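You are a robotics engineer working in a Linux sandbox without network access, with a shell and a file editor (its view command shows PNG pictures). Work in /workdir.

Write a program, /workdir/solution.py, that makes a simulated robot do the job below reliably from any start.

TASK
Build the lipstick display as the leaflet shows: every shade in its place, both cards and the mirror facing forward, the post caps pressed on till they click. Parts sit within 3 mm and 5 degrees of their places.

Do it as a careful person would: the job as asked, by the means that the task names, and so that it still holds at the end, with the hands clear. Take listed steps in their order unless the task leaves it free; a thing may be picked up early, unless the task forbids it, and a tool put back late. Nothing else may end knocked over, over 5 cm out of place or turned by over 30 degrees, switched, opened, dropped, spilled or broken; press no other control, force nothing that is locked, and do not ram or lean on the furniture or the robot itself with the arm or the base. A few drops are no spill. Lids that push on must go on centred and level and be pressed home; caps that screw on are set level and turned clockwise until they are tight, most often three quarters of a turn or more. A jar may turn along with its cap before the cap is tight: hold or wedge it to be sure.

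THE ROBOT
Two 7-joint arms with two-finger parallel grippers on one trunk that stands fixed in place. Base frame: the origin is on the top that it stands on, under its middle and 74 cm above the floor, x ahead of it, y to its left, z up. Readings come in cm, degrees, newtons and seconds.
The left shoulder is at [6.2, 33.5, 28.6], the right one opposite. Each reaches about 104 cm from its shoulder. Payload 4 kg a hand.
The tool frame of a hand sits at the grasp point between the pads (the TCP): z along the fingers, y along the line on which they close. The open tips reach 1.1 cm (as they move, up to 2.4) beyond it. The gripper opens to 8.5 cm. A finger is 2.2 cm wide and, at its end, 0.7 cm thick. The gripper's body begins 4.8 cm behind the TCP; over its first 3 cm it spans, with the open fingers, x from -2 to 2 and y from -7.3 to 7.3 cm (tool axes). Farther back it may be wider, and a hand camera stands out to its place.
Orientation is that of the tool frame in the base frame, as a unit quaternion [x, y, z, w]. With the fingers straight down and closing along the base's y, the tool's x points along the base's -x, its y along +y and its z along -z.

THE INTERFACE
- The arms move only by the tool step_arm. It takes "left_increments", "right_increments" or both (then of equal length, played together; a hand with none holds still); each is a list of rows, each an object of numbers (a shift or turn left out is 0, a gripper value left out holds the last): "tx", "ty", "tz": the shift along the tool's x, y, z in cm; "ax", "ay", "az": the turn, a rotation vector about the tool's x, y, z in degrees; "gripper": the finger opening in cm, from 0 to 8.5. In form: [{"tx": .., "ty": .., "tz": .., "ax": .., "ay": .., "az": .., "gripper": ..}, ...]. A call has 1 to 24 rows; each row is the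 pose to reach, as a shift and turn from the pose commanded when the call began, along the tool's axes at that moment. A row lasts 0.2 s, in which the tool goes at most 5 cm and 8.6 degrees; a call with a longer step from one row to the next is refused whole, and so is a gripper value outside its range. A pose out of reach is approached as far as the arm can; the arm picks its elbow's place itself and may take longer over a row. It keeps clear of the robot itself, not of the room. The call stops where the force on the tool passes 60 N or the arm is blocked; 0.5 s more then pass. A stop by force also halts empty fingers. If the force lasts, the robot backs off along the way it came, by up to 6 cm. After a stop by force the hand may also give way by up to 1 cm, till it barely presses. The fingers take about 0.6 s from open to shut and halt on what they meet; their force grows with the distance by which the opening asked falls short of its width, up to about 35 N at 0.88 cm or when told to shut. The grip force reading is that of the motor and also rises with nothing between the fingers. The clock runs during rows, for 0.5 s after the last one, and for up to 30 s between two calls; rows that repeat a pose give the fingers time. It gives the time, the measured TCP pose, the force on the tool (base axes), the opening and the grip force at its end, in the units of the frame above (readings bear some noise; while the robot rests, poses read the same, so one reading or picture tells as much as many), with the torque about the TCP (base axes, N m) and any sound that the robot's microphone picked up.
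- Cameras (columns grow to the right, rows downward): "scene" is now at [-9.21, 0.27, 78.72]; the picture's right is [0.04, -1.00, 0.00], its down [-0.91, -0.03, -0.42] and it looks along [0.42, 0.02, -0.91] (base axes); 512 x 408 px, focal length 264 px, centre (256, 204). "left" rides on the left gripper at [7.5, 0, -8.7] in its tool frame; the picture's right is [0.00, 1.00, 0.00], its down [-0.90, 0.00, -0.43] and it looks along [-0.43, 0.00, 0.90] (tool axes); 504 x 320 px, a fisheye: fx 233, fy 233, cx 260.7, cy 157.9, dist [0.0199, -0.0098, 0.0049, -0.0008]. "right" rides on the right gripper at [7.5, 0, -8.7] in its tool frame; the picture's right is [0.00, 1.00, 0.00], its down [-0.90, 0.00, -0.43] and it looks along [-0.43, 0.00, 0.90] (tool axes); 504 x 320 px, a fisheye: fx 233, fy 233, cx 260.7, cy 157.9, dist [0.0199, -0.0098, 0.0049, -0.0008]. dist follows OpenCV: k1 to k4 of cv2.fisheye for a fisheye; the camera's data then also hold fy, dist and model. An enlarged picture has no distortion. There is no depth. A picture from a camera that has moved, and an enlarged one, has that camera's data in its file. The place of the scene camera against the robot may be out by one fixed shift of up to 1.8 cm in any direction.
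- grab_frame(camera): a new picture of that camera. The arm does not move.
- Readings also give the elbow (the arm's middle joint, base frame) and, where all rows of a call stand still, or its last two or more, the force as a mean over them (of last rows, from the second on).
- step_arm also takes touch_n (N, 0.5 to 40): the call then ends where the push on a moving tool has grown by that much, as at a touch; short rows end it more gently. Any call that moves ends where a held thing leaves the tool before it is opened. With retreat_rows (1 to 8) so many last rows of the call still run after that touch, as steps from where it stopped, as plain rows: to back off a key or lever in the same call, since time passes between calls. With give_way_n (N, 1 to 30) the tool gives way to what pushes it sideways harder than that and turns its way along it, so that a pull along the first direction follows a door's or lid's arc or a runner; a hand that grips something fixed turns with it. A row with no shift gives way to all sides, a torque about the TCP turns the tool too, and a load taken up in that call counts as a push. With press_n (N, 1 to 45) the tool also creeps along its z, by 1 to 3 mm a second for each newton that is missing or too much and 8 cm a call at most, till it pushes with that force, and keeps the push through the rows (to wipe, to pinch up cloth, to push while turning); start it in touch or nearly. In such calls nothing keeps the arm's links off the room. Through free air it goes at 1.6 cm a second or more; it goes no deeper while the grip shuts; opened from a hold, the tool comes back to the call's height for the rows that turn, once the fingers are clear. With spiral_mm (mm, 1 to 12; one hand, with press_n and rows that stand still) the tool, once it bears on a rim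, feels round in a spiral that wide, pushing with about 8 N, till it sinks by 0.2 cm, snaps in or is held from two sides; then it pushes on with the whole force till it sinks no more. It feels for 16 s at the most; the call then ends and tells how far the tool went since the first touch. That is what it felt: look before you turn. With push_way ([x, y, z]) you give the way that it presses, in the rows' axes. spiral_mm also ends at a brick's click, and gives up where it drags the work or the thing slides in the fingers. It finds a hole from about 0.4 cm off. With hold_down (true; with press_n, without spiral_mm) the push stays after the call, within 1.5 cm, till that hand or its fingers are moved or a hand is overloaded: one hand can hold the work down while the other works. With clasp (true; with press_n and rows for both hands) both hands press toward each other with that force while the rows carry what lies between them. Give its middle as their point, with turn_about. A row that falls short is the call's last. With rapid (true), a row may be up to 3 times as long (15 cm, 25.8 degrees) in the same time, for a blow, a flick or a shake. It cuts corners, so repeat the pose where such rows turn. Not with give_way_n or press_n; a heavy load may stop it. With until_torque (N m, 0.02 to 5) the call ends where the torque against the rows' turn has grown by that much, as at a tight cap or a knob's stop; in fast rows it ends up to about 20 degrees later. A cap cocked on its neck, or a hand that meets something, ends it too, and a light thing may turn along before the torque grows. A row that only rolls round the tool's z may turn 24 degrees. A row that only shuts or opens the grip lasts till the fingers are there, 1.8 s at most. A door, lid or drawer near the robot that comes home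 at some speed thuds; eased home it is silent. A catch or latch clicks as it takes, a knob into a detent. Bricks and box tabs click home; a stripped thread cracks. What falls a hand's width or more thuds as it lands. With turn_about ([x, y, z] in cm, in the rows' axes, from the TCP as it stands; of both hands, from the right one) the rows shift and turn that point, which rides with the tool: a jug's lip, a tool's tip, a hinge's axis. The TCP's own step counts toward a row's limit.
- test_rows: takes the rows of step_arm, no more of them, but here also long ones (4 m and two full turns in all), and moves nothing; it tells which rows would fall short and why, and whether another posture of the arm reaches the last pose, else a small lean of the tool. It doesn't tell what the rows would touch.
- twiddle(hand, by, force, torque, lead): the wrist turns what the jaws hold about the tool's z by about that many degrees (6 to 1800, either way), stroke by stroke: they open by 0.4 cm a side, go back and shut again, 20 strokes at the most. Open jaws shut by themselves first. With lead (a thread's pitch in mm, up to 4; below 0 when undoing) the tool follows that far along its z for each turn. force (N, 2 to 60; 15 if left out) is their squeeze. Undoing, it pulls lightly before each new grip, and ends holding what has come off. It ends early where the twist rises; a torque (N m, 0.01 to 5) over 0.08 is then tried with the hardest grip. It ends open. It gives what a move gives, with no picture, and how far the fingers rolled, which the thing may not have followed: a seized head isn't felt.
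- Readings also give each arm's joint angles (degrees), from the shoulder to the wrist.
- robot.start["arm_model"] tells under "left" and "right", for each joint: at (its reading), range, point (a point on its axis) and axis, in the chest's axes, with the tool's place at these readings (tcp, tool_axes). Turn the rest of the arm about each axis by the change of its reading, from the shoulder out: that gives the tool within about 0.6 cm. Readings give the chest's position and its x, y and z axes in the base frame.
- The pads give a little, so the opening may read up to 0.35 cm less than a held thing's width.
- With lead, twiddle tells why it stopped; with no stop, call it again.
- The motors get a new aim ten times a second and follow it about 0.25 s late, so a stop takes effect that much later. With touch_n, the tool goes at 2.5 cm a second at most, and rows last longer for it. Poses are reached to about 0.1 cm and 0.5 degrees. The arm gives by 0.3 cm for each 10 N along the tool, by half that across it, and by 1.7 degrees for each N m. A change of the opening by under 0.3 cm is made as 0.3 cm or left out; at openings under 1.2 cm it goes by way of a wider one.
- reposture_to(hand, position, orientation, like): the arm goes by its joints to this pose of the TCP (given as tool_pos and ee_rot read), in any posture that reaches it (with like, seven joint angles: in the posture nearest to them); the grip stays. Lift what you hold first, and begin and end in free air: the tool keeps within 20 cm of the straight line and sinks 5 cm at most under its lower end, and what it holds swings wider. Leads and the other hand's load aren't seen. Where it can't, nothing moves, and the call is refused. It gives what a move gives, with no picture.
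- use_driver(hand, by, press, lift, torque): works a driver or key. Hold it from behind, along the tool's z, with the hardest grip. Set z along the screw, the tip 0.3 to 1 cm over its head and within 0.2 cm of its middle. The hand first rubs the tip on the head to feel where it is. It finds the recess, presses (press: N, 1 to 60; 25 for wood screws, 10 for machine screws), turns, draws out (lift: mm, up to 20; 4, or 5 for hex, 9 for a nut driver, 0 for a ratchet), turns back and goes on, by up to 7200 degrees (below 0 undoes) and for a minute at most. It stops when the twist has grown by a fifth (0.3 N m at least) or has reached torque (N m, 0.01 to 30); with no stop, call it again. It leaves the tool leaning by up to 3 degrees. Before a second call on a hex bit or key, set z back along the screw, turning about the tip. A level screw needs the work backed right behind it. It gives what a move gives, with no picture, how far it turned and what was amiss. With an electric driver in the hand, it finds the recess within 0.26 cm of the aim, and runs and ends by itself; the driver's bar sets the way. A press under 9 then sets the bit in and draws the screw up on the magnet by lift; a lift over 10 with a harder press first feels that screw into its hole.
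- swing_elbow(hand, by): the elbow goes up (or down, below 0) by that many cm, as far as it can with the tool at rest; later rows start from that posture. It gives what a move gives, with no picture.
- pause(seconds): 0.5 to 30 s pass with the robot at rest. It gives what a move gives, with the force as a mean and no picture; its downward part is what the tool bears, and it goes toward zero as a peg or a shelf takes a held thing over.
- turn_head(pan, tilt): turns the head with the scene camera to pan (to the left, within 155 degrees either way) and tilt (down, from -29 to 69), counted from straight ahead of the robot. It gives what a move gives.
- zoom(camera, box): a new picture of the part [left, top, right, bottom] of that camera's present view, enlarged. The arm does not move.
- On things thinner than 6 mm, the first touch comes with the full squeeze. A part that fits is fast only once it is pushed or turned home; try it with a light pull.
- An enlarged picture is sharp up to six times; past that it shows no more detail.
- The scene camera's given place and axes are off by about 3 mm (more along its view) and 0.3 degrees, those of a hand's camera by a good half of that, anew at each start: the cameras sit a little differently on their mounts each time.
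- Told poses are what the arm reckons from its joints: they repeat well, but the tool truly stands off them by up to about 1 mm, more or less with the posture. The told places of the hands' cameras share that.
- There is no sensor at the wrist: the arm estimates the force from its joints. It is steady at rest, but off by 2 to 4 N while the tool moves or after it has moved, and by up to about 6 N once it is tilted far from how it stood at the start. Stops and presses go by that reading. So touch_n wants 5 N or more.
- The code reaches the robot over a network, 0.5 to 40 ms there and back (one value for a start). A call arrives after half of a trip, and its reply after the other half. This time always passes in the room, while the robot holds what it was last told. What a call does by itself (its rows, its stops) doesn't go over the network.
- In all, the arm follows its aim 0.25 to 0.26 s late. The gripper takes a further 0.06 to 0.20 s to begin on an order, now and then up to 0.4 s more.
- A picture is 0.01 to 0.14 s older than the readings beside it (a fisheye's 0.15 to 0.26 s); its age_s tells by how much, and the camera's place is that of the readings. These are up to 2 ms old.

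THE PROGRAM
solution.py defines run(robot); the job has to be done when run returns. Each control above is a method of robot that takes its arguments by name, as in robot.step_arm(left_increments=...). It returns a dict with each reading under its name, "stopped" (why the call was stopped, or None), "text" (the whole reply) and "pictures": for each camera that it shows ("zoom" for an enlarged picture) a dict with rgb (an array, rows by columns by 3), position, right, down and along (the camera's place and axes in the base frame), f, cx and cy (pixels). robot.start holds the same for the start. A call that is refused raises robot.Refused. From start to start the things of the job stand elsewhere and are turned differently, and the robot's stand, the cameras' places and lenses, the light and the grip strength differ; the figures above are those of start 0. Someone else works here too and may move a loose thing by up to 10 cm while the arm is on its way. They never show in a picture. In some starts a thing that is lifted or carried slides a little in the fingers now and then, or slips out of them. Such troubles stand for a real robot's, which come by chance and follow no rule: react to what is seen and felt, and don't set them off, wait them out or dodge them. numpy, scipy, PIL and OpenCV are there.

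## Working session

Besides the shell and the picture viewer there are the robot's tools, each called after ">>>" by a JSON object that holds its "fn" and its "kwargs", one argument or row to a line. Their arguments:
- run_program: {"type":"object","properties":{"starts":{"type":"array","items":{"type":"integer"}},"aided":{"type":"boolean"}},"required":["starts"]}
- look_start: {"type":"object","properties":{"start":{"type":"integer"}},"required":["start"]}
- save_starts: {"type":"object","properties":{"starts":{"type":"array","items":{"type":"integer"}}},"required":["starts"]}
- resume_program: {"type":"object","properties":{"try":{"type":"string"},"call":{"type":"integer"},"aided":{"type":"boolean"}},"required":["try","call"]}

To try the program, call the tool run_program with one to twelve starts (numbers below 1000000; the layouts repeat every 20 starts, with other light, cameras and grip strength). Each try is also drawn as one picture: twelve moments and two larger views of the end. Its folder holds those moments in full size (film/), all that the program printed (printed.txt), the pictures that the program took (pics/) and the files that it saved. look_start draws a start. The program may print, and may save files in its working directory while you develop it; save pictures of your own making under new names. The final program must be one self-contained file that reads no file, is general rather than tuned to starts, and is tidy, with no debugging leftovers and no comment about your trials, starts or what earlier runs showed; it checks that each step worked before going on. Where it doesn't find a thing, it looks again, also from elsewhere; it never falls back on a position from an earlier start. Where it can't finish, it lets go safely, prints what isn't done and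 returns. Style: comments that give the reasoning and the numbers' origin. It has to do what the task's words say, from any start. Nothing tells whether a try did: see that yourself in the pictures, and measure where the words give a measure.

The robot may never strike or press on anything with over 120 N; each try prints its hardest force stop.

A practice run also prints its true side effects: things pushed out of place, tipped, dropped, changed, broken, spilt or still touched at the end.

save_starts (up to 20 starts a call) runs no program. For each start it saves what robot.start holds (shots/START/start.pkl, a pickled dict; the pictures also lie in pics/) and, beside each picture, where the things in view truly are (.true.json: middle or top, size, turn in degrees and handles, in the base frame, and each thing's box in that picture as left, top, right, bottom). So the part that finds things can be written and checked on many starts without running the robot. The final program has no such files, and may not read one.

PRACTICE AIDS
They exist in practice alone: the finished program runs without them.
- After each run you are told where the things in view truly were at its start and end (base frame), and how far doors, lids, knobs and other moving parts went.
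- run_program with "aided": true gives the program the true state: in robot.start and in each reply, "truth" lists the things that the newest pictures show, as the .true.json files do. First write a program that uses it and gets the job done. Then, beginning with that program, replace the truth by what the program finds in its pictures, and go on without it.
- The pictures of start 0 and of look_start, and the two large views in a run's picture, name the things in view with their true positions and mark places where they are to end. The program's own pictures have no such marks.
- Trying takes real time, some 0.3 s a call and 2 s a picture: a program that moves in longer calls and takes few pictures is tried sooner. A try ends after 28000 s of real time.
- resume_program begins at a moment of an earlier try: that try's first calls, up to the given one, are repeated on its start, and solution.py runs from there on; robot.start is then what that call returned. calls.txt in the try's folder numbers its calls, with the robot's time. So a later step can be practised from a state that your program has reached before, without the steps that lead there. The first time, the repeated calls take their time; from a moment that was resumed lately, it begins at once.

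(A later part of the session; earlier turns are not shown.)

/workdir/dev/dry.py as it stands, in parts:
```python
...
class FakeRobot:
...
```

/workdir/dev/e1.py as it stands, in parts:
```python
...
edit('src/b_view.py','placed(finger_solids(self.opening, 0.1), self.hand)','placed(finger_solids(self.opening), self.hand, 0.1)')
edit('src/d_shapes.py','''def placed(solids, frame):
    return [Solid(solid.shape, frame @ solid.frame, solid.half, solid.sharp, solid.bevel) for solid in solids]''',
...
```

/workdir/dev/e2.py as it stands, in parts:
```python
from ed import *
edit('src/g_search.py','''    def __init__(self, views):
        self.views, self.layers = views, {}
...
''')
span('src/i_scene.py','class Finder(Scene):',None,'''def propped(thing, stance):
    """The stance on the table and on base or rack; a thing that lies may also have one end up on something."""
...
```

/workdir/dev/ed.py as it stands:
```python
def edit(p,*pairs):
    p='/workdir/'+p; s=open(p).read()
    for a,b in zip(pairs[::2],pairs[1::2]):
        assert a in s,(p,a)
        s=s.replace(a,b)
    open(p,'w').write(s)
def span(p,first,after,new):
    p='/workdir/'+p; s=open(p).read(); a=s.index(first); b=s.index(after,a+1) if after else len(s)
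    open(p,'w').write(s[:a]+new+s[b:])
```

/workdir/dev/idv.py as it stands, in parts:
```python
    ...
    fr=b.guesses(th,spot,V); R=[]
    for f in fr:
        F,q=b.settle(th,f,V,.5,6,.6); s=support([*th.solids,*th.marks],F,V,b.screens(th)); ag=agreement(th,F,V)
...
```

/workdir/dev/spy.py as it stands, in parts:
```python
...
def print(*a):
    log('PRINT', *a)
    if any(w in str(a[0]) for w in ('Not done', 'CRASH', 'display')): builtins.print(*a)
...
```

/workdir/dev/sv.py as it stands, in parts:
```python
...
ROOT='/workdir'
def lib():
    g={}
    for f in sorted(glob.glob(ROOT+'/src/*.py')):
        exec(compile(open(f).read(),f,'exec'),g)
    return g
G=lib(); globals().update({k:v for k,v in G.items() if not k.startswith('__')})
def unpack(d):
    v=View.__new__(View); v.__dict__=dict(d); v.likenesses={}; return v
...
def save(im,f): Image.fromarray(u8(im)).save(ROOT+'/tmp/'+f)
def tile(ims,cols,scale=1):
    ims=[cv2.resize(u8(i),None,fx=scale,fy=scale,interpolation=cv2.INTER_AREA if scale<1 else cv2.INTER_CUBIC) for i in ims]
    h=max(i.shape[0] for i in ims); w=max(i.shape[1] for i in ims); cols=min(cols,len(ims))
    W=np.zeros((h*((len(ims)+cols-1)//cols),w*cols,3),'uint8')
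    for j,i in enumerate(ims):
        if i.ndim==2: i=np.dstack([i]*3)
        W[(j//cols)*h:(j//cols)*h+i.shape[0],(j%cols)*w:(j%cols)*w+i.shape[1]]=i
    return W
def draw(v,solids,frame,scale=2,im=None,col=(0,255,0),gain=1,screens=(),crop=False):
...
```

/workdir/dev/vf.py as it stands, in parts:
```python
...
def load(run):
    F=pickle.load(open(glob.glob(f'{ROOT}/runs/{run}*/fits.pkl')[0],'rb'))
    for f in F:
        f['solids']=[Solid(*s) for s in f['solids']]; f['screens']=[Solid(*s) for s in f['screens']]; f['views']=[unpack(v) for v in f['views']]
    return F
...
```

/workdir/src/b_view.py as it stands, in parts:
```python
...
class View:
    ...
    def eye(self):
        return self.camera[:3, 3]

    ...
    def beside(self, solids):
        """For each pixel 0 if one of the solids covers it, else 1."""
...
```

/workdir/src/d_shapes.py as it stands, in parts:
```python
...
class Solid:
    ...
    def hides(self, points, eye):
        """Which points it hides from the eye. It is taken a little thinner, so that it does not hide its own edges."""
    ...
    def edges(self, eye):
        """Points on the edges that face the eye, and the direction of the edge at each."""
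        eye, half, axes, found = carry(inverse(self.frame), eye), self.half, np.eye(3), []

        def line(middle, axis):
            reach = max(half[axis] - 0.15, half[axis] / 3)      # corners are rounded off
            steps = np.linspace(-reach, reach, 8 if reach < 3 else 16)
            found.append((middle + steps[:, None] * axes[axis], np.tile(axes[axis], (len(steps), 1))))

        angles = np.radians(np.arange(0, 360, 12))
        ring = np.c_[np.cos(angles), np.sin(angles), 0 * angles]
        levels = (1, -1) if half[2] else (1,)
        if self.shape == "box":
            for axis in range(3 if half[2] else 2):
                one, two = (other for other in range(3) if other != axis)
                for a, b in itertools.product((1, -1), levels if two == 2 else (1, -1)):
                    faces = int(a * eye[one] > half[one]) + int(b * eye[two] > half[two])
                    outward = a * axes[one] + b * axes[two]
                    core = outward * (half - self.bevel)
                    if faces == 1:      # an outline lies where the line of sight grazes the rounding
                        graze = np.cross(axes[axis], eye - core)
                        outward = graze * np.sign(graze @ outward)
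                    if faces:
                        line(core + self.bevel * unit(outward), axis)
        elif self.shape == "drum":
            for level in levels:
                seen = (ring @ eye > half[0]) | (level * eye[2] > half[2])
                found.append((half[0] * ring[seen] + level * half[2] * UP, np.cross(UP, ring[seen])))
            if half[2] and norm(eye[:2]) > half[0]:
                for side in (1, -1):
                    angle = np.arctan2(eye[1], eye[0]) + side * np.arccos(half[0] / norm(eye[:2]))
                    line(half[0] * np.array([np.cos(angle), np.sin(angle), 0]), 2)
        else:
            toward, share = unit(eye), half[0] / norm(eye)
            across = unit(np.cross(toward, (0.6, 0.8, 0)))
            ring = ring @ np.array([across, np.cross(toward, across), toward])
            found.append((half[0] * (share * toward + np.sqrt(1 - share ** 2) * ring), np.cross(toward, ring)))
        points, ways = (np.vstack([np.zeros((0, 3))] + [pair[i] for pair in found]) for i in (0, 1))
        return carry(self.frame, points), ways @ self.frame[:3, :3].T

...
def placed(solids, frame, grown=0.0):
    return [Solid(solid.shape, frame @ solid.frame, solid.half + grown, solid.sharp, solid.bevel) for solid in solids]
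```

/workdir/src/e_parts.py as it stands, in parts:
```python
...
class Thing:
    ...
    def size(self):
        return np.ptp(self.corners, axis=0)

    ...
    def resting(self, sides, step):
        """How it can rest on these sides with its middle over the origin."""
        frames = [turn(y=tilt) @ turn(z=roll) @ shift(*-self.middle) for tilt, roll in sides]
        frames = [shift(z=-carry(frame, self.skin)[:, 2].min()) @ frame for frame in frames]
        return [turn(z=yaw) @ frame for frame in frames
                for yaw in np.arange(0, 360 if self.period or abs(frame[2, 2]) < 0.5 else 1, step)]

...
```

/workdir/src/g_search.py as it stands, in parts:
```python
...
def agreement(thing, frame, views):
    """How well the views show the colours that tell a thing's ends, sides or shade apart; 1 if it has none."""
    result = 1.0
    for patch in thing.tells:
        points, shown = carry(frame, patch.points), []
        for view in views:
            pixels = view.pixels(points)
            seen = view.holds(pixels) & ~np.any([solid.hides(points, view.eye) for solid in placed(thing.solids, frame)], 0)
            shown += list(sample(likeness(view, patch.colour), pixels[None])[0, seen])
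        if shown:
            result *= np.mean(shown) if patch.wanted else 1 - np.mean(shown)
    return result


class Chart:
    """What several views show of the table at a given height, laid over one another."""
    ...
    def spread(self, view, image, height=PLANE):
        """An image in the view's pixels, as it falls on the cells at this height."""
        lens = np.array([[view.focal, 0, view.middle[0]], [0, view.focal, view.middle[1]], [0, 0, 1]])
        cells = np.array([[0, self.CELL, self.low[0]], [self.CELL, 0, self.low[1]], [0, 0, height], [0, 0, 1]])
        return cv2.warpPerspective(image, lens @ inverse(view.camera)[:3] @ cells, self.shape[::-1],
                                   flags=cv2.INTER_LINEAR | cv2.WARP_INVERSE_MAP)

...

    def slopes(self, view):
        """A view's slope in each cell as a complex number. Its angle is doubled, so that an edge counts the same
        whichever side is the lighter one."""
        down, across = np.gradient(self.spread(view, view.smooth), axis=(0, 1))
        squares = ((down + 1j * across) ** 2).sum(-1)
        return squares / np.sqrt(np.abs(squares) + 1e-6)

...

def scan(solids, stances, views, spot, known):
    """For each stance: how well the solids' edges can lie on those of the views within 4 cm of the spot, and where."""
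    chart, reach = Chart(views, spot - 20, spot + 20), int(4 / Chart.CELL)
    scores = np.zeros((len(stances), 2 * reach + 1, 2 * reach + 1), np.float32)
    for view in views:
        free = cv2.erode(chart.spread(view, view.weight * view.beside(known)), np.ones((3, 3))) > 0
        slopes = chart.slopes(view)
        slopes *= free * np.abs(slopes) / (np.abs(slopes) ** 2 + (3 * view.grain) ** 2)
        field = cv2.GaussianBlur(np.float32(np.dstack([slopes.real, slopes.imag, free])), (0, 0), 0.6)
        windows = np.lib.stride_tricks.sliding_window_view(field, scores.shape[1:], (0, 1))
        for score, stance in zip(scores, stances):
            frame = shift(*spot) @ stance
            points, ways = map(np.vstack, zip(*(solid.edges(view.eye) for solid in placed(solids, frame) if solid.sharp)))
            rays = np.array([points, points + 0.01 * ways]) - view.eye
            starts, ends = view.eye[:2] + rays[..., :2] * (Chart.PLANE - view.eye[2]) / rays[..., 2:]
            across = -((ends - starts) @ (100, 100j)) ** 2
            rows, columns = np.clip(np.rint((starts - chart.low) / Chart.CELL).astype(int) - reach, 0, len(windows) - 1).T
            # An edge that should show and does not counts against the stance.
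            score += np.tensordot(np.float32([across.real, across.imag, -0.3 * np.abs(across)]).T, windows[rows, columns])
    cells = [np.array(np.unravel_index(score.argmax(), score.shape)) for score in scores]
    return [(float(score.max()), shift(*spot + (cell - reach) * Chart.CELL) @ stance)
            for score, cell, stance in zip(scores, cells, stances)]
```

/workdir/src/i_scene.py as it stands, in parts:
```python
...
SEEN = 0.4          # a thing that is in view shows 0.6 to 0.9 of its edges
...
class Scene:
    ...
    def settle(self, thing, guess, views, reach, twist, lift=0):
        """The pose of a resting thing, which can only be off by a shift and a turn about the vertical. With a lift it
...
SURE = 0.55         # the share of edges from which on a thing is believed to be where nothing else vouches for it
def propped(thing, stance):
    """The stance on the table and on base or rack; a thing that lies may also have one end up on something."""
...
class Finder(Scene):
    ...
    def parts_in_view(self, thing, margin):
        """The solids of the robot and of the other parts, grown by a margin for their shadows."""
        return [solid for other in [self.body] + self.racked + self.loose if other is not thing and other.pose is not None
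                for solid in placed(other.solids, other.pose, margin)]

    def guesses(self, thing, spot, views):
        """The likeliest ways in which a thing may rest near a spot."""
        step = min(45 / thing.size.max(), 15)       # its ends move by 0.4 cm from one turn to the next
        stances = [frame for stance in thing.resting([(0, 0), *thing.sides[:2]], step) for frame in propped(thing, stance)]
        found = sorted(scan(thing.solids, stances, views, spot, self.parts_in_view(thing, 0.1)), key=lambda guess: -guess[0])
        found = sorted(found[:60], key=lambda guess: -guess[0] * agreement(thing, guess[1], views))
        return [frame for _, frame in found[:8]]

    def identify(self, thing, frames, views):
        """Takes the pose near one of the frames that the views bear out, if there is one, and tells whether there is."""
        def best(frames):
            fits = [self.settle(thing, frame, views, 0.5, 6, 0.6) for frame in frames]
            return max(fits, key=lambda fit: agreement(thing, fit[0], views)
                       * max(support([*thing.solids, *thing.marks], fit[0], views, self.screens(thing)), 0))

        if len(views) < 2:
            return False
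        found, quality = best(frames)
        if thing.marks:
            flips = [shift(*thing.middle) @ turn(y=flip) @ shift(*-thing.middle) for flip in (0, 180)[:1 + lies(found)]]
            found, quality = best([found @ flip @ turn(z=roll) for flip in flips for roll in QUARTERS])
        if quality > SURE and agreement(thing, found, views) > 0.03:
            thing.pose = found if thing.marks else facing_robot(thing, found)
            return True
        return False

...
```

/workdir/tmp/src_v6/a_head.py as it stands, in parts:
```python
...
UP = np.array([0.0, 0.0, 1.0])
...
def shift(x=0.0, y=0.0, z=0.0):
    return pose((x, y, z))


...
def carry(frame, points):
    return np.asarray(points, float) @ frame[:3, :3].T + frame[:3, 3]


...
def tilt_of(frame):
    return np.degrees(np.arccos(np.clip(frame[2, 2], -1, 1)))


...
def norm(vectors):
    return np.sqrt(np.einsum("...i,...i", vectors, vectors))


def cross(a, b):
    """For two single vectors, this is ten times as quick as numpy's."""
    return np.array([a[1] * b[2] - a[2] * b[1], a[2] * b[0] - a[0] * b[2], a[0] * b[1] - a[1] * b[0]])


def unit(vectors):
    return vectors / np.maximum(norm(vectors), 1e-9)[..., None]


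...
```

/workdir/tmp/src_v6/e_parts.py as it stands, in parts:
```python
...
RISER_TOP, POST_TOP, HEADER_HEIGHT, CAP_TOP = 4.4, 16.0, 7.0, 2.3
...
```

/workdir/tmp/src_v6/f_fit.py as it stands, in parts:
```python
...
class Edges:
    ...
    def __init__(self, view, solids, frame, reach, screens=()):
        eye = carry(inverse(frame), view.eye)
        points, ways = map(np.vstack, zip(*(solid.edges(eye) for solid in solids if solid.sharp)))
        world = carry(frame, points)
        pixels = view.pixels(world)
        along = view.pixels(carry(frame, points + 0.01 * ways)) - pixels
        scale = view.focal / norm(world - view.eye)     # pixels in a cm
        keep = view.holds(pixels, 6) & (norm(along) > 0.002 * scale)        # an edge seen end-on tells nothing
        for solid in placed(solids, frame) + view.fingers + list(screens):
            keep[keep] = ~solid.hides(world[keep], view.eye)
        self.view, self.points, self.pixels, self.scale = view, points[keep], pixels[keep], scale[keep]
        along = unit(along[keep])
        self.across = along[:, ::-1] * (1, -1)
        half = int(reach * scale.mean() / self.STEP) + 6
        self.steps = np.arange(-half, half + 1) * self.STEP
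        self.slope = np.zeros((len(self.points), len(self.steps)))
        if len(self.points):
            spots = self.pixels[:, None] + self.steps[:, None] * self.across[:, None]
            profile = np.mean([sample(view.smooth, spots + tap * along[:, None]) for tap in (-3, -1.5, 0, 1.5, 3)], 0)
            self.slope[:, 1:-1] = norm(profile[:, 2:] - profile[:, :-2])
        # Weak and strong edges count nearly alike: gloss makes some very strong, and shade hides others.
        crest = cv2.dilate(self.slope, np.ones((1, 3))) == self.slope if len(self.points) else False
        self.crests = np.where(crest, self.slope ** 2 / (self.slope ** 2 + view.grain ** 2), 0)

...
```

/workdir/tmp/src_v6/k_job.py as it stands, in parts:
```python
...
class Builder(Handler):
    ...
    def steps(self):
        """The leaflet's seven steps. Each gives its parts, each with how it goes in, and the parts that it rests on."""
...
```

```bash
cd /workdir/dev; python3 - <<'E'
from ed import *
edit('src/g_search.py','''    def slopes(self, view):''','''    def slopes(self, view, height=PLANE):''','np.gradient(self.spread(view, view.smooth), axis','np.gradient(self.spread(view, view.smooth, height), axis')
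span('src/g_search.py','def scan(',None,'''def scan(solids, stances, views, spot, known):
    """For each stance: how well the solids' edges can lie on those of the views within 4 cm of the spot, and where.
    Each view is spread out at every whole cm of height, so that a shift of the stance is the same shift of cells."""
    chart, reach = Chart(views, spot - 14, spot + 14), int(4 / Chart.CELL)
    scores = np.zeros((len(stances), 2 * reach + 1, 2 * reach + 1), np.float32)
    for view in views:
        fields, mask = [], view.weight * view.beside(known)
        for height in range(int(POST_TOP) + 5):
            free, slopes = cv2.erode(chart.spread(view, mask, height), np.ones((3, 3))) > 0, chart.slopes(view, height)
            slopes *= free * np.abs(slopes) / (np.abs(slopes) ** 2 + (3 * view.grain) ** 2)
            fields.append(cv2.GaussianBlur(np.float32(np.dstack([slopes.real, slopes.imag, free])), (0, 0), 0.6))
        windows = np.lib.stride_tricks.sliding_window_view(np.array(fields), scores.shape[1:], (1, 2))
        for score, stance in zip(scores, stances):
            shape = placed(solids, shift(*spot) @ stance)
            points, ways = map(np.vstack, zip(*(solid.edges(view.eye) for solid in shape if solid.sharp)))
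            rays, heights = np.array([points, points + 0.01 * ways]) - view.eye, np.rint(points[:, 2]).astype(int)
            starts, ends = view.eye[:2] + rays[..., :2] * (heights[:, None] - view.eye[2]) / rays[..., 2:]
            across = -((ends - starts) @ (100, 100j)) ** 2
            across /= np.maximum(np.abs(across), 0.1)
            rows, columns = np.clip(np.rint((starts - chart.low) / Chart.CELL).astype(int) - reach, 0, windows.shape[1] - 1).T
            # An edge that should show and does not counts against the stance.
            weights = np.float32([across.real, across.imag, -0.3 * np.abs(across)]).T
            score += np.tensordot(weights, windows[heights.clip(0, len(fields) - 1), rows, columns])
    cells = [np.array(np.unravel_index(score.argmax(), score.shape)) for score in scores]
    return [(float(score.max()), shift(*spot + (cell - reach) * Chart.CELL) @ stance)
            for score, cell, stance in zip(scores, cells, stances)]
''')
edit('src/i_scene.py','''        if quality > SURE and agreement(thing, found, views) > 0.03:''','''        if quality > SEEN and agreement(thing, found, views) > 0.08 if thing.tells else quality > SURE:''')
E
cat > idt.py <<'E'
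# test of guesses+identify on stored close views
from sv import *
FIT=G["fit"]; import dry,time; G["fit"]=FIT
from dataclasses import replace
b=Builder(dry.FakeRobot(0)); rng=np.random.default_rng(0); ims=[]
for f in sorted(sum((glob.glob(f'{ROOT}/runs/{r}*/id*.pkl') for r in sys.argv[2:]),[]),key=lambda f:(f.split('/')[-2],int(f.split('id')[-1][:-4]))):
    d=pickle.load(open(f,'rb'))
    if not any(d['name'].endswith(w) for w in sys.argv[1].split(',')) or len(d['views'])<2: continue
    for t,p in zip(b.things,d['things']): t.pose=p
    th=b.things[d['index']]; old=th.pose; th.pose=None; mid=carry(d['guess'],th.middle)
    c=[o for o in d['truth'] if all(w in o['name'].split() for w in th.name.split()) and norm(np.array(o['centre'][:2])-mid[:2])<3]
    if not c and not (d['ok'] and 'cap' in th.name) and not f.endswith(('026_start8/id29.pkl','026_start8/id41.pkl')) and not os.environ.get('ALL'): continue
    V=[unpack(v) for v in d['views']]; spot=(np.array(c[0]['centre'][:2]) if c else mid[:2])+rng.uniform(-2,2,2); t0=time.time()
    fr=b.guesses(th,spot,V); t1=time.time(); ok=b.identify(th,fr,V)
    F=th.pose if ok else fr[0]; gap=(np.array(c[0]['centre'])-carry(F,th.middle)).round(1) if c else ''
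    print(f.split('/')[-2][:3],f.split('start')[-1][:-4],th.name,ok,gap,round(tilt_of(F)),c and c[0]['tilt'],'old',old is not None and f"{norm(F[:3,2]-old[:3,2]):.1f} {norm(F[:3,0]-old[:3,0])*(th.period==360):.1f}",'agree',np.round([agreement(replace(th,tells=[p]),F,V) for p in th.tells],2),'q',round(b.settle(th,F,V,.1,1)[1],2),f'{t1-t0:.1f}s',flush=True)
E
export OMP_NUM_THREADS=1; (python3 idt.py lipstick,gloss,pot,mirror 026_start1 026_start2 026_start8 > ../tmp/o1.txt 2>&1 &  python3 idt.py post,cap 026_start1 026_start2 026_start8 026_start5 > ../tmp/o2.txt 2>&1; wait); cat ../tmp/o1.txt ../tmp/o2.txt
```

```text
026 1/id11 pink gloss True [-0.   0.1  0.1] 91 90 old 0.0 0.0 agree [0.33 0.42] q 0.79 4.1s
026 1/id13 red gloss True [0.  0.1 0.1] 91 90 old 0.0 0.0 agree [0.39 0.43] q 0.78 3.5s
026 1/id15 mirror True [-0.   0.1  0.2] 91 90 old 0.0 0.0 agree [0.92 1.  ] q 0.74 6.9s
026 1/id22 wand pot True [-0.   0.   0.1] 92 90 old False agree [0.72] q 0.77 1.0s
026 1/id24 mirror True [-0.   0.1  0.1] 91 90 old 0.0 0.0 agree [0.98 1.  ] q 0.69 6.3s
026 1/id33 red lipstick False [-1.9 -1.4 -0. ] 90 90 old 1.4 0.0 agree [0.01 0.02] q 0.17 2.0s
026 1/id35 purple lipstick False [ 0.2  0.1 -0. ] 90 90 old 2.0 0.0 agree [0.46 0.  ] q 0.58 1.8s
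026 1/id36 red lipstick True [0.1 0.1 0.1] 91 90 old False agree [0.52 0.42] q 0.66 1.8s
026 1/id37 red lipstick True [ 0.1  0.1 -0. ] 89 90 old 0.0 0.0 agree [0.46 0.42] q 0.62 1.9s
026 1/id38 purple lipstick False [ 1.2  2.1 -0. ] 90 90 old 1.3 0.0 agree [0.39 0.01] q 0.17 1.9s
026 2/id8 pink gloss True [0.  0.1 0. ] 0 0 old False agree [0.75 0.42] q 0.73 3.0s
026 2/id9 pink gloss True [0.  0.1 0. ] 0 0 old 0.0 0.0 agree [0.68 0.37] q 0.72 3.0s
026 2/id11 red gloss True [-0.1  0.   0. ] 0 0 old 0.0 0.0 agree [0.67 0.4 ] q 0.74 3.1s
026 2/id12 mirror False [-3.8 -5.5 -2.4] 0 0 old False agree [1.   0.98] q 0.41 5.9s
026 2/id14 mirror False [ 0.1 -1.6  5.7] 90 0 old False agree [1.   0.92] q 0.36 5.8s
026 2/id20 wand pot True [-0.  0.  0.] 91 90 old 0.0 0.0 agree [0.8] q 0.63 1.0s
026 2/id21 mirror False [ 5.5 -4.9  2.2] 54 0 old False agree [1. 1.] q 0.34 5.8s
026 2/id22 mirror False [ 3.7  4.8 -2.4] 0 0 old False agree [0.   0.99] q 0.39 6.4s
026 2/id24 mirror False [ 0.3 -1.6  5.7] 90 0 old False agree [1.   0.77] q 0.34 6.1s
026 2/id31 purple lipstick False [-5.7  4.6 -1.2] 112 90 old 1.8 0.0 agree [0.01 0.02] q 0.15 2.1s
026 2/id33 mirror False [-0.1 -1.5  5.7] 90 0 old False agree [1.  0.9] q 0.35 6.3s
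026 2/id36 mirror False [ 0.  -1.6  5.7] 90 0 old False agree [1.  0.9] q 0.32 6.2s
026 2/id40 mirror True [ 4.7 -5.4 -2.3] 0 0 old False agree [1.   0.99] q 0.41 6.0s
026 2/id43 mirror False [ 0.1 -1.5  5.7] 90 0 old False agree [1.   0.92] q 0.34 5.7s
026 8/id6 pink gloss True [0.1 0.1 0. ] 88 90 old 0.1 0.0 agree [0.3  0.46] q 0.68 2.8s
026 8/id8 red gloss True [0.1 0.1 0.1] 92 90 old 0.0 0.0 agree [0.2  0.41] q 0.73 2.8s
026 8/id9 red gloss True [0.  0.1 0.3] 91 90 old False agree [0.21 0.45] q 0.71 2.7s
026 8/id10 red gloss True [0.1 0.1 0.2] 92 90 old 0.0 0.0 agree [0.29 0.4 ] q 0.74 2.9s
026 8/id12 mirror True [0.2 0.1 0. ] 103 103 old 0.0 0.0 agree [0.98 1.  ] q 0.68 5.4s
026 8/id13 wand pot True [ 0.1  0.1 -0.1] 0 0 old False agree [0.92] q 0.69 0.9s
026 8/id14 wand pot True [ 0.1  0.1 -0.1] 0 0 old 0.0 0.0 agree [0.92] q 0.86 0.9s
026 8/id16 wand pot True [0.  0.2 0. ] 91 90 old 2.0 0.0 agree [0.77] q 0.78 0.9s
026 8/id18 red lipstick True [ 0.1  0.1 -0.2] 90 90 old 0.0 0.0 agree [0.57 0.56] q 0.59 1.9s
026 8/id20 orange gloss True [ 0.2  0.1 -0.4] 98 90 old 0.2 0.0 agree [0.55 0.43] q 0.64 2.7s
026 8/id21 purple lipstick True [ 0.1 -0.1  0.1] 90 90 old False agree [0.51 0.5 ] q 0.57 1.7s
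026 8/id22 purple lipstick False [ 2.1  1.9 -2.5] 90 90 old False agree [0.17 0.  ] q 0.18 1.8s
026 8/id23 purple lipstick False [ 2.  2. -0.] 90 90 old False agree [0.18 0.  ] q 0.22 1.9s
026 8/id24 purple lipstick False [ 2.   1.9 -2.5] 90 90 old False agree [0.17 0.02] q 0.21 2.0s
026 8/id25 purple lipstick False [ 1.9  1.8 -0. ] 90 90 old 1.3 0.0 agree [0.16 0.  ] q 0.24 2.2s
026 8/id50 wand pot True [ 0.1  0.2 -0.1] 92 90 old 2.0 0.0 agree [0.81] q 0.72 1.0s
026 8/id51 wand pot True [-0.   0.1 -1.5] 0 180 old False agree [0.22] q 0.58 1.0s
026 1/id5 post True [-0.   0.1 -0. ] 71 71 old 0.0 0.0 agree [] q 0.68 12.6s
026 1/id7 post True [-0.   0.1  0. ] 91 90 old 0.1 0.0 agree [] q 0.78 11.8s
026 1/id9 post True [-4.6 -3.8  6.7] 89 0 old 1.4 1.4 agree [] q 0.7 10.2s
026 2/id2 post False [-0.   1.1  4.7] 68 0 old False agree [] q 0.26 10.7s
026 2/id4 post True [-0.1  0.1  0.2] 89 90 old 0.0 0.0 agree [] q 0.71 10.6s
026 2/id6 post True [-0.1 -0.   0. ] 89 90 old 0.0 0.0 agree [] q 0.71 10.4s
026 2/id7 post False [-5.  -0.1  2.5] 54 0 old 0.9 1.7 agree [] q 0.28 12.2s
026 5/id1 post True [-0.1  0.  -0. ] 89 90 old 0.0 0.0 agree [] q 0.75 11.7s
026 5/id2 post False [-1.5  1.4  5.8] 80 0 old False agree [] q 0.33 11.0s
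026 5/id6 post False [-1.4  3.9  7.4] 90 0 old 1.4 1.4 agree [] q 0.18 9.8s
026 5/id7 post False [ 5.3 -2.5  6. ] 80 0 old 1.3 1.5 agree [] q 0.18 10.1s
026 5/id9 post cap True  90 [] old 0.0 0.0 agree [] q 0.59 0.2s
026 5/id10 post cap True  90 [] old 0.1 0.0 agree [] q 0.58 0.2s
026 5/id14 post cap True  1 [] old 1.4 0.0 agree [] q 0.62 0.2s
026 5/id39 post cap True  90 [] old 0.1 0.0 agree [] q 0.6 0.2s
026 5/id81 post cap False  0 [] old 1.5 0.0 agree [] q 0.27 0.2s
026 8/id1 post False [-0.5 -0.5 -0.1] 100 82 old False agree [] q 0.44 9.8s
026 8/id2 post True [-0.1  0.2 -0.4] 86 82 old 0.1 1.4 agree [] q 0.57 9.7s
026 8/id3 post True [ 3.6 -5.1 -2. ] 0 0 old False agree [] q 0.56 9.4s
026 8/id4 post False [-1.5  3.   6. ] 80 0 old 1.3 1.4 agree [] q 0.4 10.2s
026 8/id26 post True [ 0.1  0.1 -0. ] 81 81 old 0.0 0.0 agree [] q 0.69 9.9s
026 8/id27 post False [3.  4.6 4.2] 68 0 old 1.1 1.0 agree [] q 0.13 9.8s
026 8/id29 post cap False  0 [] old False agree [] q 0.39 0.2s
026 8/id41 post cap True  3 [] old False agree [] q 0.6 0.2s
```

```bash
cd /workdir/dev; cat > m2.py <<'E'
from sv import *
FIT=G["fit"]; import dry,time; G["fit"]=FIT
b=Builder(dry.FakeRobot(0)); ims=[]
for a in sys.argv[1:]:
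    r,n=a.split(':'); d=pickle.load(open(f'{ROOT}/runs/{r}/id{n}.pkl','rb'))
    for t,p in zip(b.things,d['things']): t.pose=p
    th=b.things[d['index']]; th.pose=None; V=[unpack(v) for v in d['views']]; mid=carry(d['guess'],th.middle)
    c=[o for o in d['truth'] if all(w in o['name'].split() for w in th.name.split()) and norm(np.array(o['centre'][:2])-mid[:2])<3][0]
    spot=np.array(c['centre'][:2])+1
    step=min(45/th.size.max(),15); st=[f for s in th.resting([(0,0),*th.sides[:2]],step) for f in propped(th,s)]
    R=sorted(scan(th.solids,st,V,spot,b.parts_in_view(th,.1)),key=lambda g:-g[0])
    print(a,c['centre'],c['tilt'],[v.eye.round() for v in V],[v.rgb.shape for v in V])
    near=[g for g in R if norm(carry(g[1],th.middle)-c['centre'])<.6 and abs(tilt_of(g[1])-c['tilt'])<5]
    for s,F in R[:3]+near[:1]: print('  ',round(s),carry(F,th.middle).round(1),round(tilt_of(F)),round(agreement(th,F,V),2))
    for v in (V*3)[:3]: im=draw(v,th.solids,R[0][1],1); ims.append(cv2.resize(im,None,fx=400/max(im.shape),fy=400/max(im.shape)))
save(tile(ims,3),'a.png')
E
rm -f ../tmp/a.png; python3 m2.py 026_start8:22 026_start1:33 026_start8:4 026_start2:14
```

```text
026_start8:22 [39.7, -32.7, 1.0] 90 [array([ 30., -27.,  36.]), array([ 40., -44.,  36.]), array([ 37., -34.,  36.])] [(504, 504, 3), (504, 504, 3), (504, 504, 3)]
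   9 [ 37.7 -34.5   1. ] 90 0.0
   7 [ 38.5 -34.7   1.6] 80 0.0
   4 [ 37.7 -34.5   3.5] 90 0.0
   -22 [ 39.5 -32.7   1. ] 90 0.21
026_start1:33 [35.1, -36.8, 1.0] 90 [array([ 25., -31.,  36.]), array([ 35., -48.,  36.]), array([ 33., -38.,  36.])] [(504, 504, 3), (504, 504, 3), (504, 504, 3)]
   -8 [ 35.3 -36.8   2.2] 112 0.0
   -17 [ 33.5 -36.2   1. ] 90 0.0
   -17 [ 36.9 -35.4   1. ] 90 0.0
026_start8:4 [47.6, 14.8, 8.4] 0 [array([38.,  9., 35.]), array([46., 17., 35.]), array([45., 14., 35.])] [(504, 504, 3), (504, 504, 3), (504, 504, 3)]
   13 [49.  12.8  2.6] 80 1.0
   12 [49.  12.6  2.6] 80 1.0
   10 [49.2 12.4  2.4] 80 1.0
026_start2:14 [37.7, 11.5, 6.1] 0 [array([29., 16., 36.]), array([39., -1., 36.]), array([37.,  9., 36.])] [(504, 504, 3), (504, 504, 3), (504, 504, 3)]
   12 [37.7 13.1  0.4] 90 0.08
   12 [37.7 13.1  0.4] 90 0.92
   2 [37.7 13.1  0.4] 90 0.09
```

View /workdir/tmp/a.png

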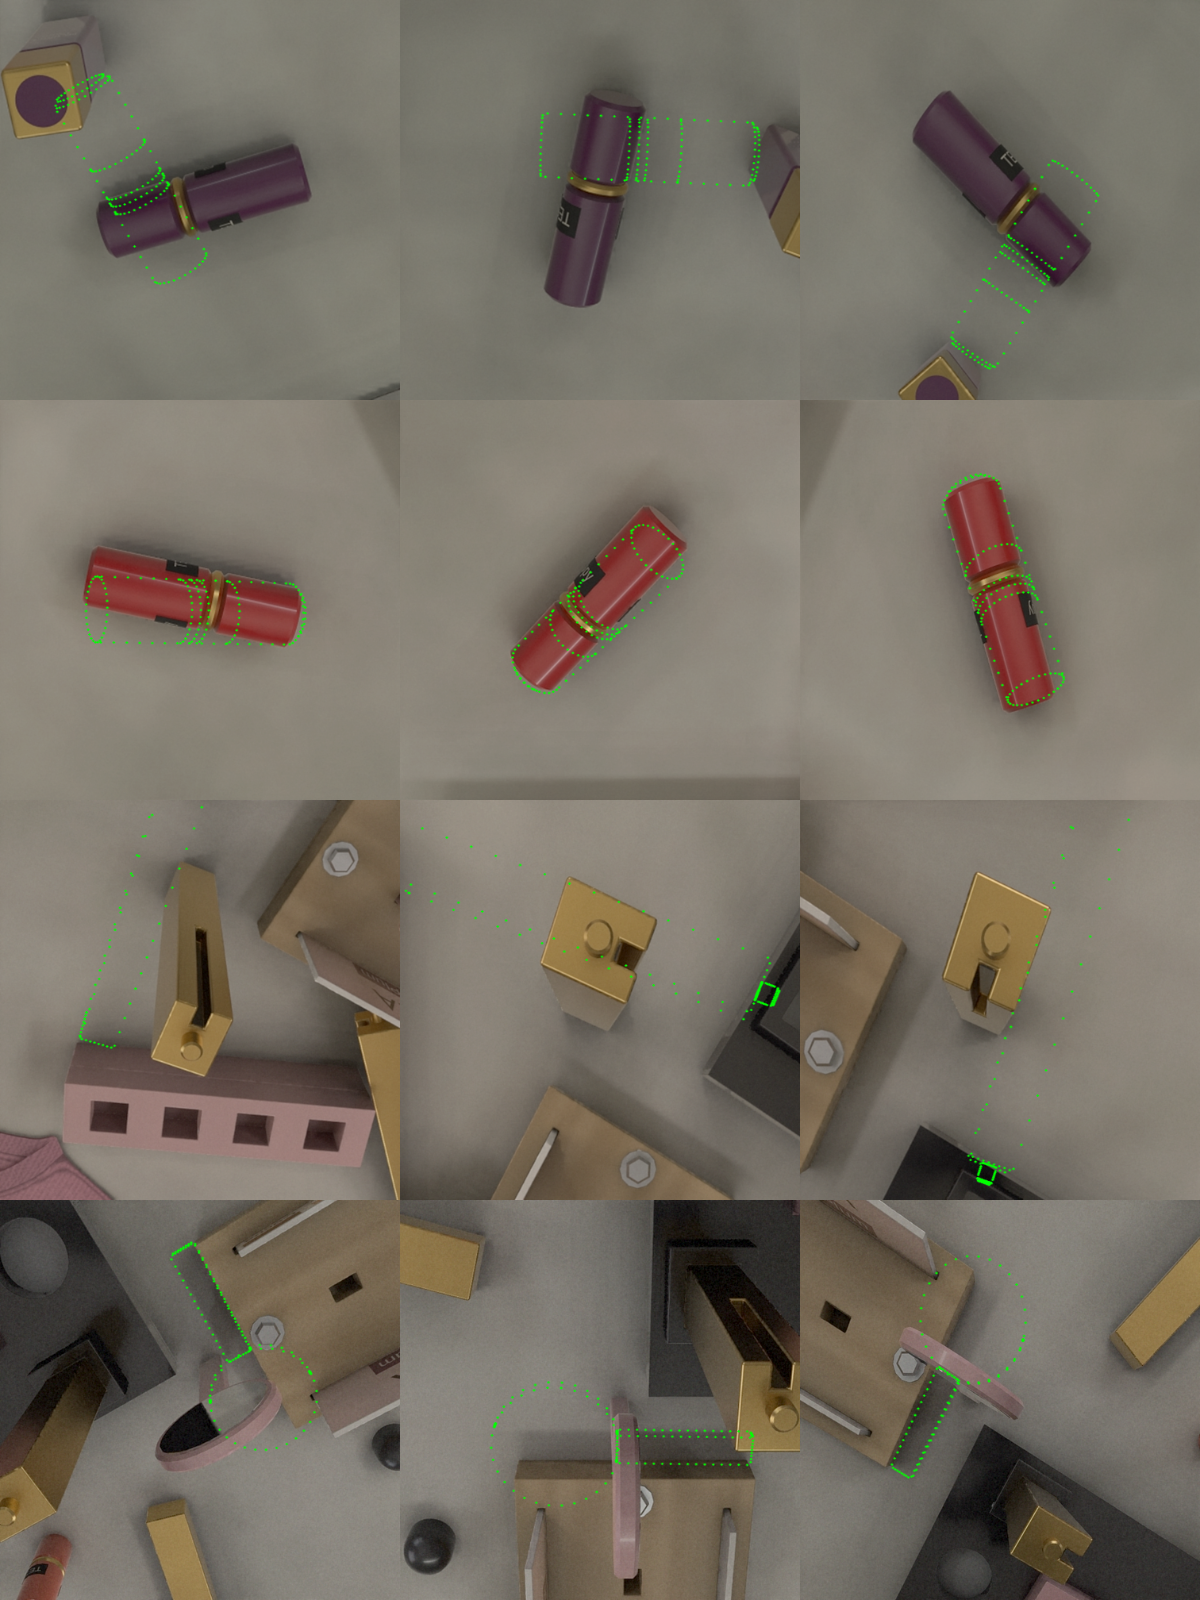

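```bash
cd /workdir/dev; python3 - <<'E'
from ed import *
edit('src/d_shapes.py','''"""Points on the edges that face the eye, and the direction of the edge at each."""''','''"""Points on the edges that face the eye, and for each the way to the next one along its edge."""''',
'np.tile(axes[axis], (len(steps), 1))','np.tile(axes[axis] * (steps[1] - steps[0]), (len(steps), 1))',
'''        angles = np.radians(np.arange(0, 360, 12))
''','''        angles, arc = np.radians(np.arange(0, 360, 12)), np.radians(12) * half[0]
''','np.cross(UP, ring[seen])))','arc * np.cross(UP, ring[seen])))','* ring), np.cross(toward, ring)))','* ring), arc * np.cross(toward, ring)))')
edit('src/f_fit.py','points + 0.01 * ways))','points + 0.01 * unit(ways)))')
edit('src/g_search.py','''            rays, heights = np.array([points, points + 0.01 * ways]) - view.eye, np.rint(points[:, 2]).astype(int)
''','''            seen = ~np.any([solid.hides(points, view.eye) for solid in shape], axis=0)
            rays, heights = np.array([points, points + ways])[:, seen] - view.eye, np.rint(points[seen, 2]).astype(int)
''','''            across = -((ends - starts) @ (100, 100j)) ** 2
            across /= np.maximum(np.abs(across), 0.1)
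''','''            across = -((ends - starts) @ (1, 1j)) ** 2 / (norm(ends - starts) + 1e-6)
''','-0.3 * np.abs','-PEN * np.abs','(3 * view.grain)','(GR * view.grain)','def scan(','PEN, GR = 0.2, 3\ndef scan(')
E
cat > m3.py <<'E'
from sv import *
FIT=G["fit"]; import dry,time; G["fit"]=FIT
b=Builder(dry.FakeRobot(0)); ims=[]
for a in sys.argv[1:]:
    r,n=a.split(':'); d=pickle.load(open(f'{ROOT}/runs/026_start{r}/id{n}.pkl','rb'))
    for t,p in zip(b.things,d['things']): t.pose=p
    th=b.things[d['index']]; th.pose=None; V=[unpack(v) for v in d['views']]; mid=carry(d['guess'],th.middle)
    c=[o for o in d['truth'] if all(w in o['name'].split() for w in th.name.split()) and norm(np.array(o['centre'][:2])-mid[:2])<3][0]
    spot=np.array(c['centre'][:2])+1
    step=min(45/th.size.max(),15); st=[f for s in th.resting([(0,0),*th.sides[:2]],step) for f in propped(th,s)]
    out=f'{a} {th.name} {c["tilt"]}:'
    for pen,gr in ((.1,3),(.2,3),(.2,6)):
        G['PEN'],G['GR']=pen,gr
        R=sorted(scan(th.solids,st,V,spot,b.parts_in_view(th,.1)),key=lambda g:-g[0])
        ok=[norm(carry(g[1],th.middle)-c['centre'])<.7 and abs(tilt_of(g[1])-c['tilt'])<7 for g in R]
        far=[g[0] for g in R if norm(carry(g[1],th.middle)-c['centre'])>1.5]
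        out+=f'   rank {ok.index(True) if any(ok) else None} {R[ok.index(True)][0] if any(ok) else 0:.1f}/{far[0]:.1f}'
    print(out,flush=True)
E
export OMP_NUM_THREADS=1; (python3 m3.py 8:22 1:33 1:38 2:31 8:4 2:14 8:12 > ../tmp/o1.txt 2>&1 &  python3 m3.py 2:2 5:6 8:1 2:40 8:16 > ../tmp/o2.txt 2>&1; wait); cat ../tmp/o1.txt ../tmp/o2.txt
```

```text
8:22 purple lipstick 90:   rank 0 30.6/18.5   rank 0 21.6/9.1   rank 0 18.2/4.2
1:33 red lipstick 90:   rank 0 36.4/21.5   rank 0 26.5/11.4   rank 0 22.9/7.0
1:38 purple lipstick 90:   rank 0 32.2/17.5   rank 0 22.9/8.3   rank 0 18.0/4.5
2:31 purple lipstick 90:   rank 0 22.6/7.4   rank 0 14.1/0.2   rank 0 7.2/-2.6
8:4 post 0:   rank 21 22.5/33.1   rank 4 13.8/17.6   rank 2 5.9/6.2
2:14 mirror 0:   rank 0 24.9/20.9   rank 0 16.6/7.5   rank 0 6.3/-1.1
8:12 mirror 103:   rank 0 66.7/42.7   rank 0 53.0/30.1   rank 0 39.0/16.9
2:2 post 0:   rank 614 1.0/21.0   rank 158 0.1/9.7   rank 15 -0.1/2.3
5:6 post 0:   rank 0 32.1/17.3   rank 0 21.4/6.2   rank 0 10.3/-1.1
8:1 post 82:   rank 1 52.1/49.4   rank 1 39.5/37.2   rank 1 27.5/26.2
2:40 mirror 0:   rank 0 25.6/12.3   rank 0 17.0/3.3   rank 0 5.8/-0.1
8:16 wand pot 90:   rank 0 41.1/31.9   rank 0 33.7/24.5   rank 0 28.2/18.9
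```

```bash
cd /workdir/dev; python3 - <<'E'
from ed import *
edit('src/g_search.py','PEN, GR = 0.2, 3\n','','-PEN *','-0.2 *','(GR * view','(5 * view')
edit('src/i_scene.py','''        found = sorted(found[:60], key=lambda guess: -guess[0] * agreement(thing, guess[1], views))
''','''        found = sorted(found[:40], key=lambda guess: -max(guess[0], 0) * agreement(thing, guess[1], views) ** 0.5)
''')
E
export OMP_NUM_THREADS=1; (python3 idt.py lipstick,gloss,pot,mirror 026_start1 026_start2 026_start8 > ../tmp/o1.txt 2>&1 &  python3 idt.py post,cap 026_start1 026_start2 026_start8 026_start5 > ../tmp/o2.txt 2>&1; wait); cat ../tmp/o1.txt ../tmp/o2.txt | awk '{ if ($0 ~ /True \[[- ]*0\.[0-3]? +-?0\.[0-3]? +-?0\.[0-3]? *\]/) n++; else print } END {print n, "good"}'
```

```text
026 8/id20 orange gloss True [ 0.2  0.1 -0.4] 98 90 old 0.2 0.0 agree [0.55 0.43] q 0.64 3.1s
026 8/id51 wand pot True [-0.   0.1 -1.5] 0 180 old False agree [0.22] q 0.58 1.1s
026 5/id9 post cap True  90 [] old 0.0 0.0 agree [] q 0.59 0.2s
026 5/id10 post cap True  90 [] old 0.1 0.0 agree [] q 0.58 0.2s
026 5/id14 post cap True  1 [] old 1.4 0.0 agree [] q 0.62 0.2s
026 5/id39 post cap True  90 [] old 0.1 0.0 agree [] q 0.6 0.2s
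026 5/id81 post cap False  0 [] old 1.5 0.0 agree [] q 0.32 0.2s
026 8/id1 post False [-0.5 -0.5 -0.1] 100 82 old False agree [] q 0.44 11.3s
026 8/id29 post cap False  0 [] old False agree [] q 0.39 0.2s
026 8/id41 post cap True  3 [] old False agree [] q 0.59 0.2s
55 good
```

```bash
cd /workdir/dev; python3 - <<'E'
from ed import *
edit('src/g_search.py','''            result *= np.mean(shown) if patch.wanted else 1 - np.mean(shown)
''','''            result *= (np.mean(shown) if patch.wanted else 1 - np.mean(shown)) ** (1 / len(thing.tells))
''')
edit('src/i_scene.py','agreement(thing, guess[1], views) ** 0.5)','agreement(thing, guess[1], views))','agreement(thing, found, views) > 0.08 if','agreement(thing, found, views) > 0.24 if')
E
rm -f ../tmp/a.png; sed -i 's/crop=40/crop=30/; s/400\/max/300\/max/g; s/tile(ims,3)/tile(ims,6)/' idv.py; sed -i 's/for f in fr:/for f in fr[:8]:/' idv.py; python3 idv.py 026_start5:9 026_start5:14 026_start5:39 026_start5:81 026_start8:29 026_start8:41 | awk '$NF!="" {print $1,$4,$5,$6,$7,$8,$9,$10,$11,$12,$13,$14,$15,$16,$17,$18,$19}' | awk '{c[$1]++; if (c[$1]<=4) print}'
```

```text
026_start5:9 [52.1 14.9 1.2] 0 -> [52.2 14.9 1.3] 1 q 0.52 sup 14 ag 1.0 
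026_start5:9 [52.1 14.9 1.2] 90 -> [52.1 15. 1.2] 90 q 0.59 sup 26 ag 1.0 
026_start5:9 [52.1 14.9 1.2] 180 -> [52.2 14.9 1.3] 178 q 0.6 sup 22 ag 1.0 
026_start5:9 [52.1 14.7 3.6] 0 -> [52.2 14.7 3.8] 2 q 0.34 sup -33 ag 1.0 
026_start5:14 [27.8 43.1 1.2] 90 -> [27.7 43.4 1.2] 90 q 0.46 sup 1 ag 1.0 
026_start5:14 [26.6 44.5 3.6] 90 -> [26.5 44. 2.8] 90 q 0.33 sup -7 ag 1.0 
026_start5:14 [26.4 44.5 3.6] 90 -> [26.5 44.1 3.2] 90 q 0.42 sup -1 ag 1.0 
026_start5:14 [26.4 44.5 3.6] 90 -> [26.5 44.1 3.6] 90 q 0.43 sup -1 ag 1.0 
026_start5:39 [10.8 48.2 1.2] 0 -> [10.8 48.3 1.3] 6 q 0.53 sup 22 ag 1.0 
026_start5:39 [10.8 48.4 1.2] 90 -> [10.8 48.4 1.1] 90 q 0.6 sup 27 ag 1.0 
026_start5:39 [10.8 48.2 1.2] 90 -> [10.8 48.3 1.2] 90 q 0.55 sup 18 ag 1.0 
026_start5:39 [10.8 48.2 1.2] 90 -> [10.8 48.3 1.2] 90 q 0.47 sup 3 ag 1.0 
026_start5:81 [10.8 47.2 1.2] 0 -> [10.7 47.4 1.3] 3 q 0.29 sup -23 ag 1.0 
026_start5:81 [11. 47.2 1.2] 90 -> [10.6 47.4 0.6] 90 q 0.24 sup -27 ag 1.0 
026_start5:81 [10.8 47.2 1.2] 90 -> [10.9 47.6 0.8] 90 q 0.35 sup -16 ag 1.0 
026_start5:81 [11. 47.4 1.2] 90 -> [11. 47.6 0.5] 90 q 0.35 sup -12 ag 1.0 
026_start8:29 [12.1 16.7 1.2] 0 -> [11.9 16.7 1.2] 0 q 0.4 sup -9 ag 1.0 
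026_start8:29 [11.9 16.7 1.2] 90 -> [11.9 16.8 1. ] 90 q 0.4 sup -10 ag 1.0
026_start8:29 [12.1 16.7 1.2] 90 -> [12. 16.9 1.1] 90 q 0.39 sup -17 ag 1.0 
026_start8:29 [12.1 16.7 1.2] 90 -> [12. 16.9 1. ] 90 q 0.34 sup -25 ag 1.0
026_start8:41 [11.2 8.6 1.2] 0 -> [11.2 8.7 0.9] 3 q 0.6 sup 36 ag 1.0 
026_start8:41 [11.2 8.6 1.2] 180 -> [11.2 8.7 1.5] 174 q 0.56 sup 16 ag 1.0 
026_start8:41 [11.2 8.6 1.2] 90 -> [11.1 8.7 0.8] 90 q 0.45 sup -3 ag 1.0 
026_start8:41 [11.2 8.6 1.2] 90 -> [11.2 8.6 1. ] 90 q 0.52 sup 19 ag 1.0
```

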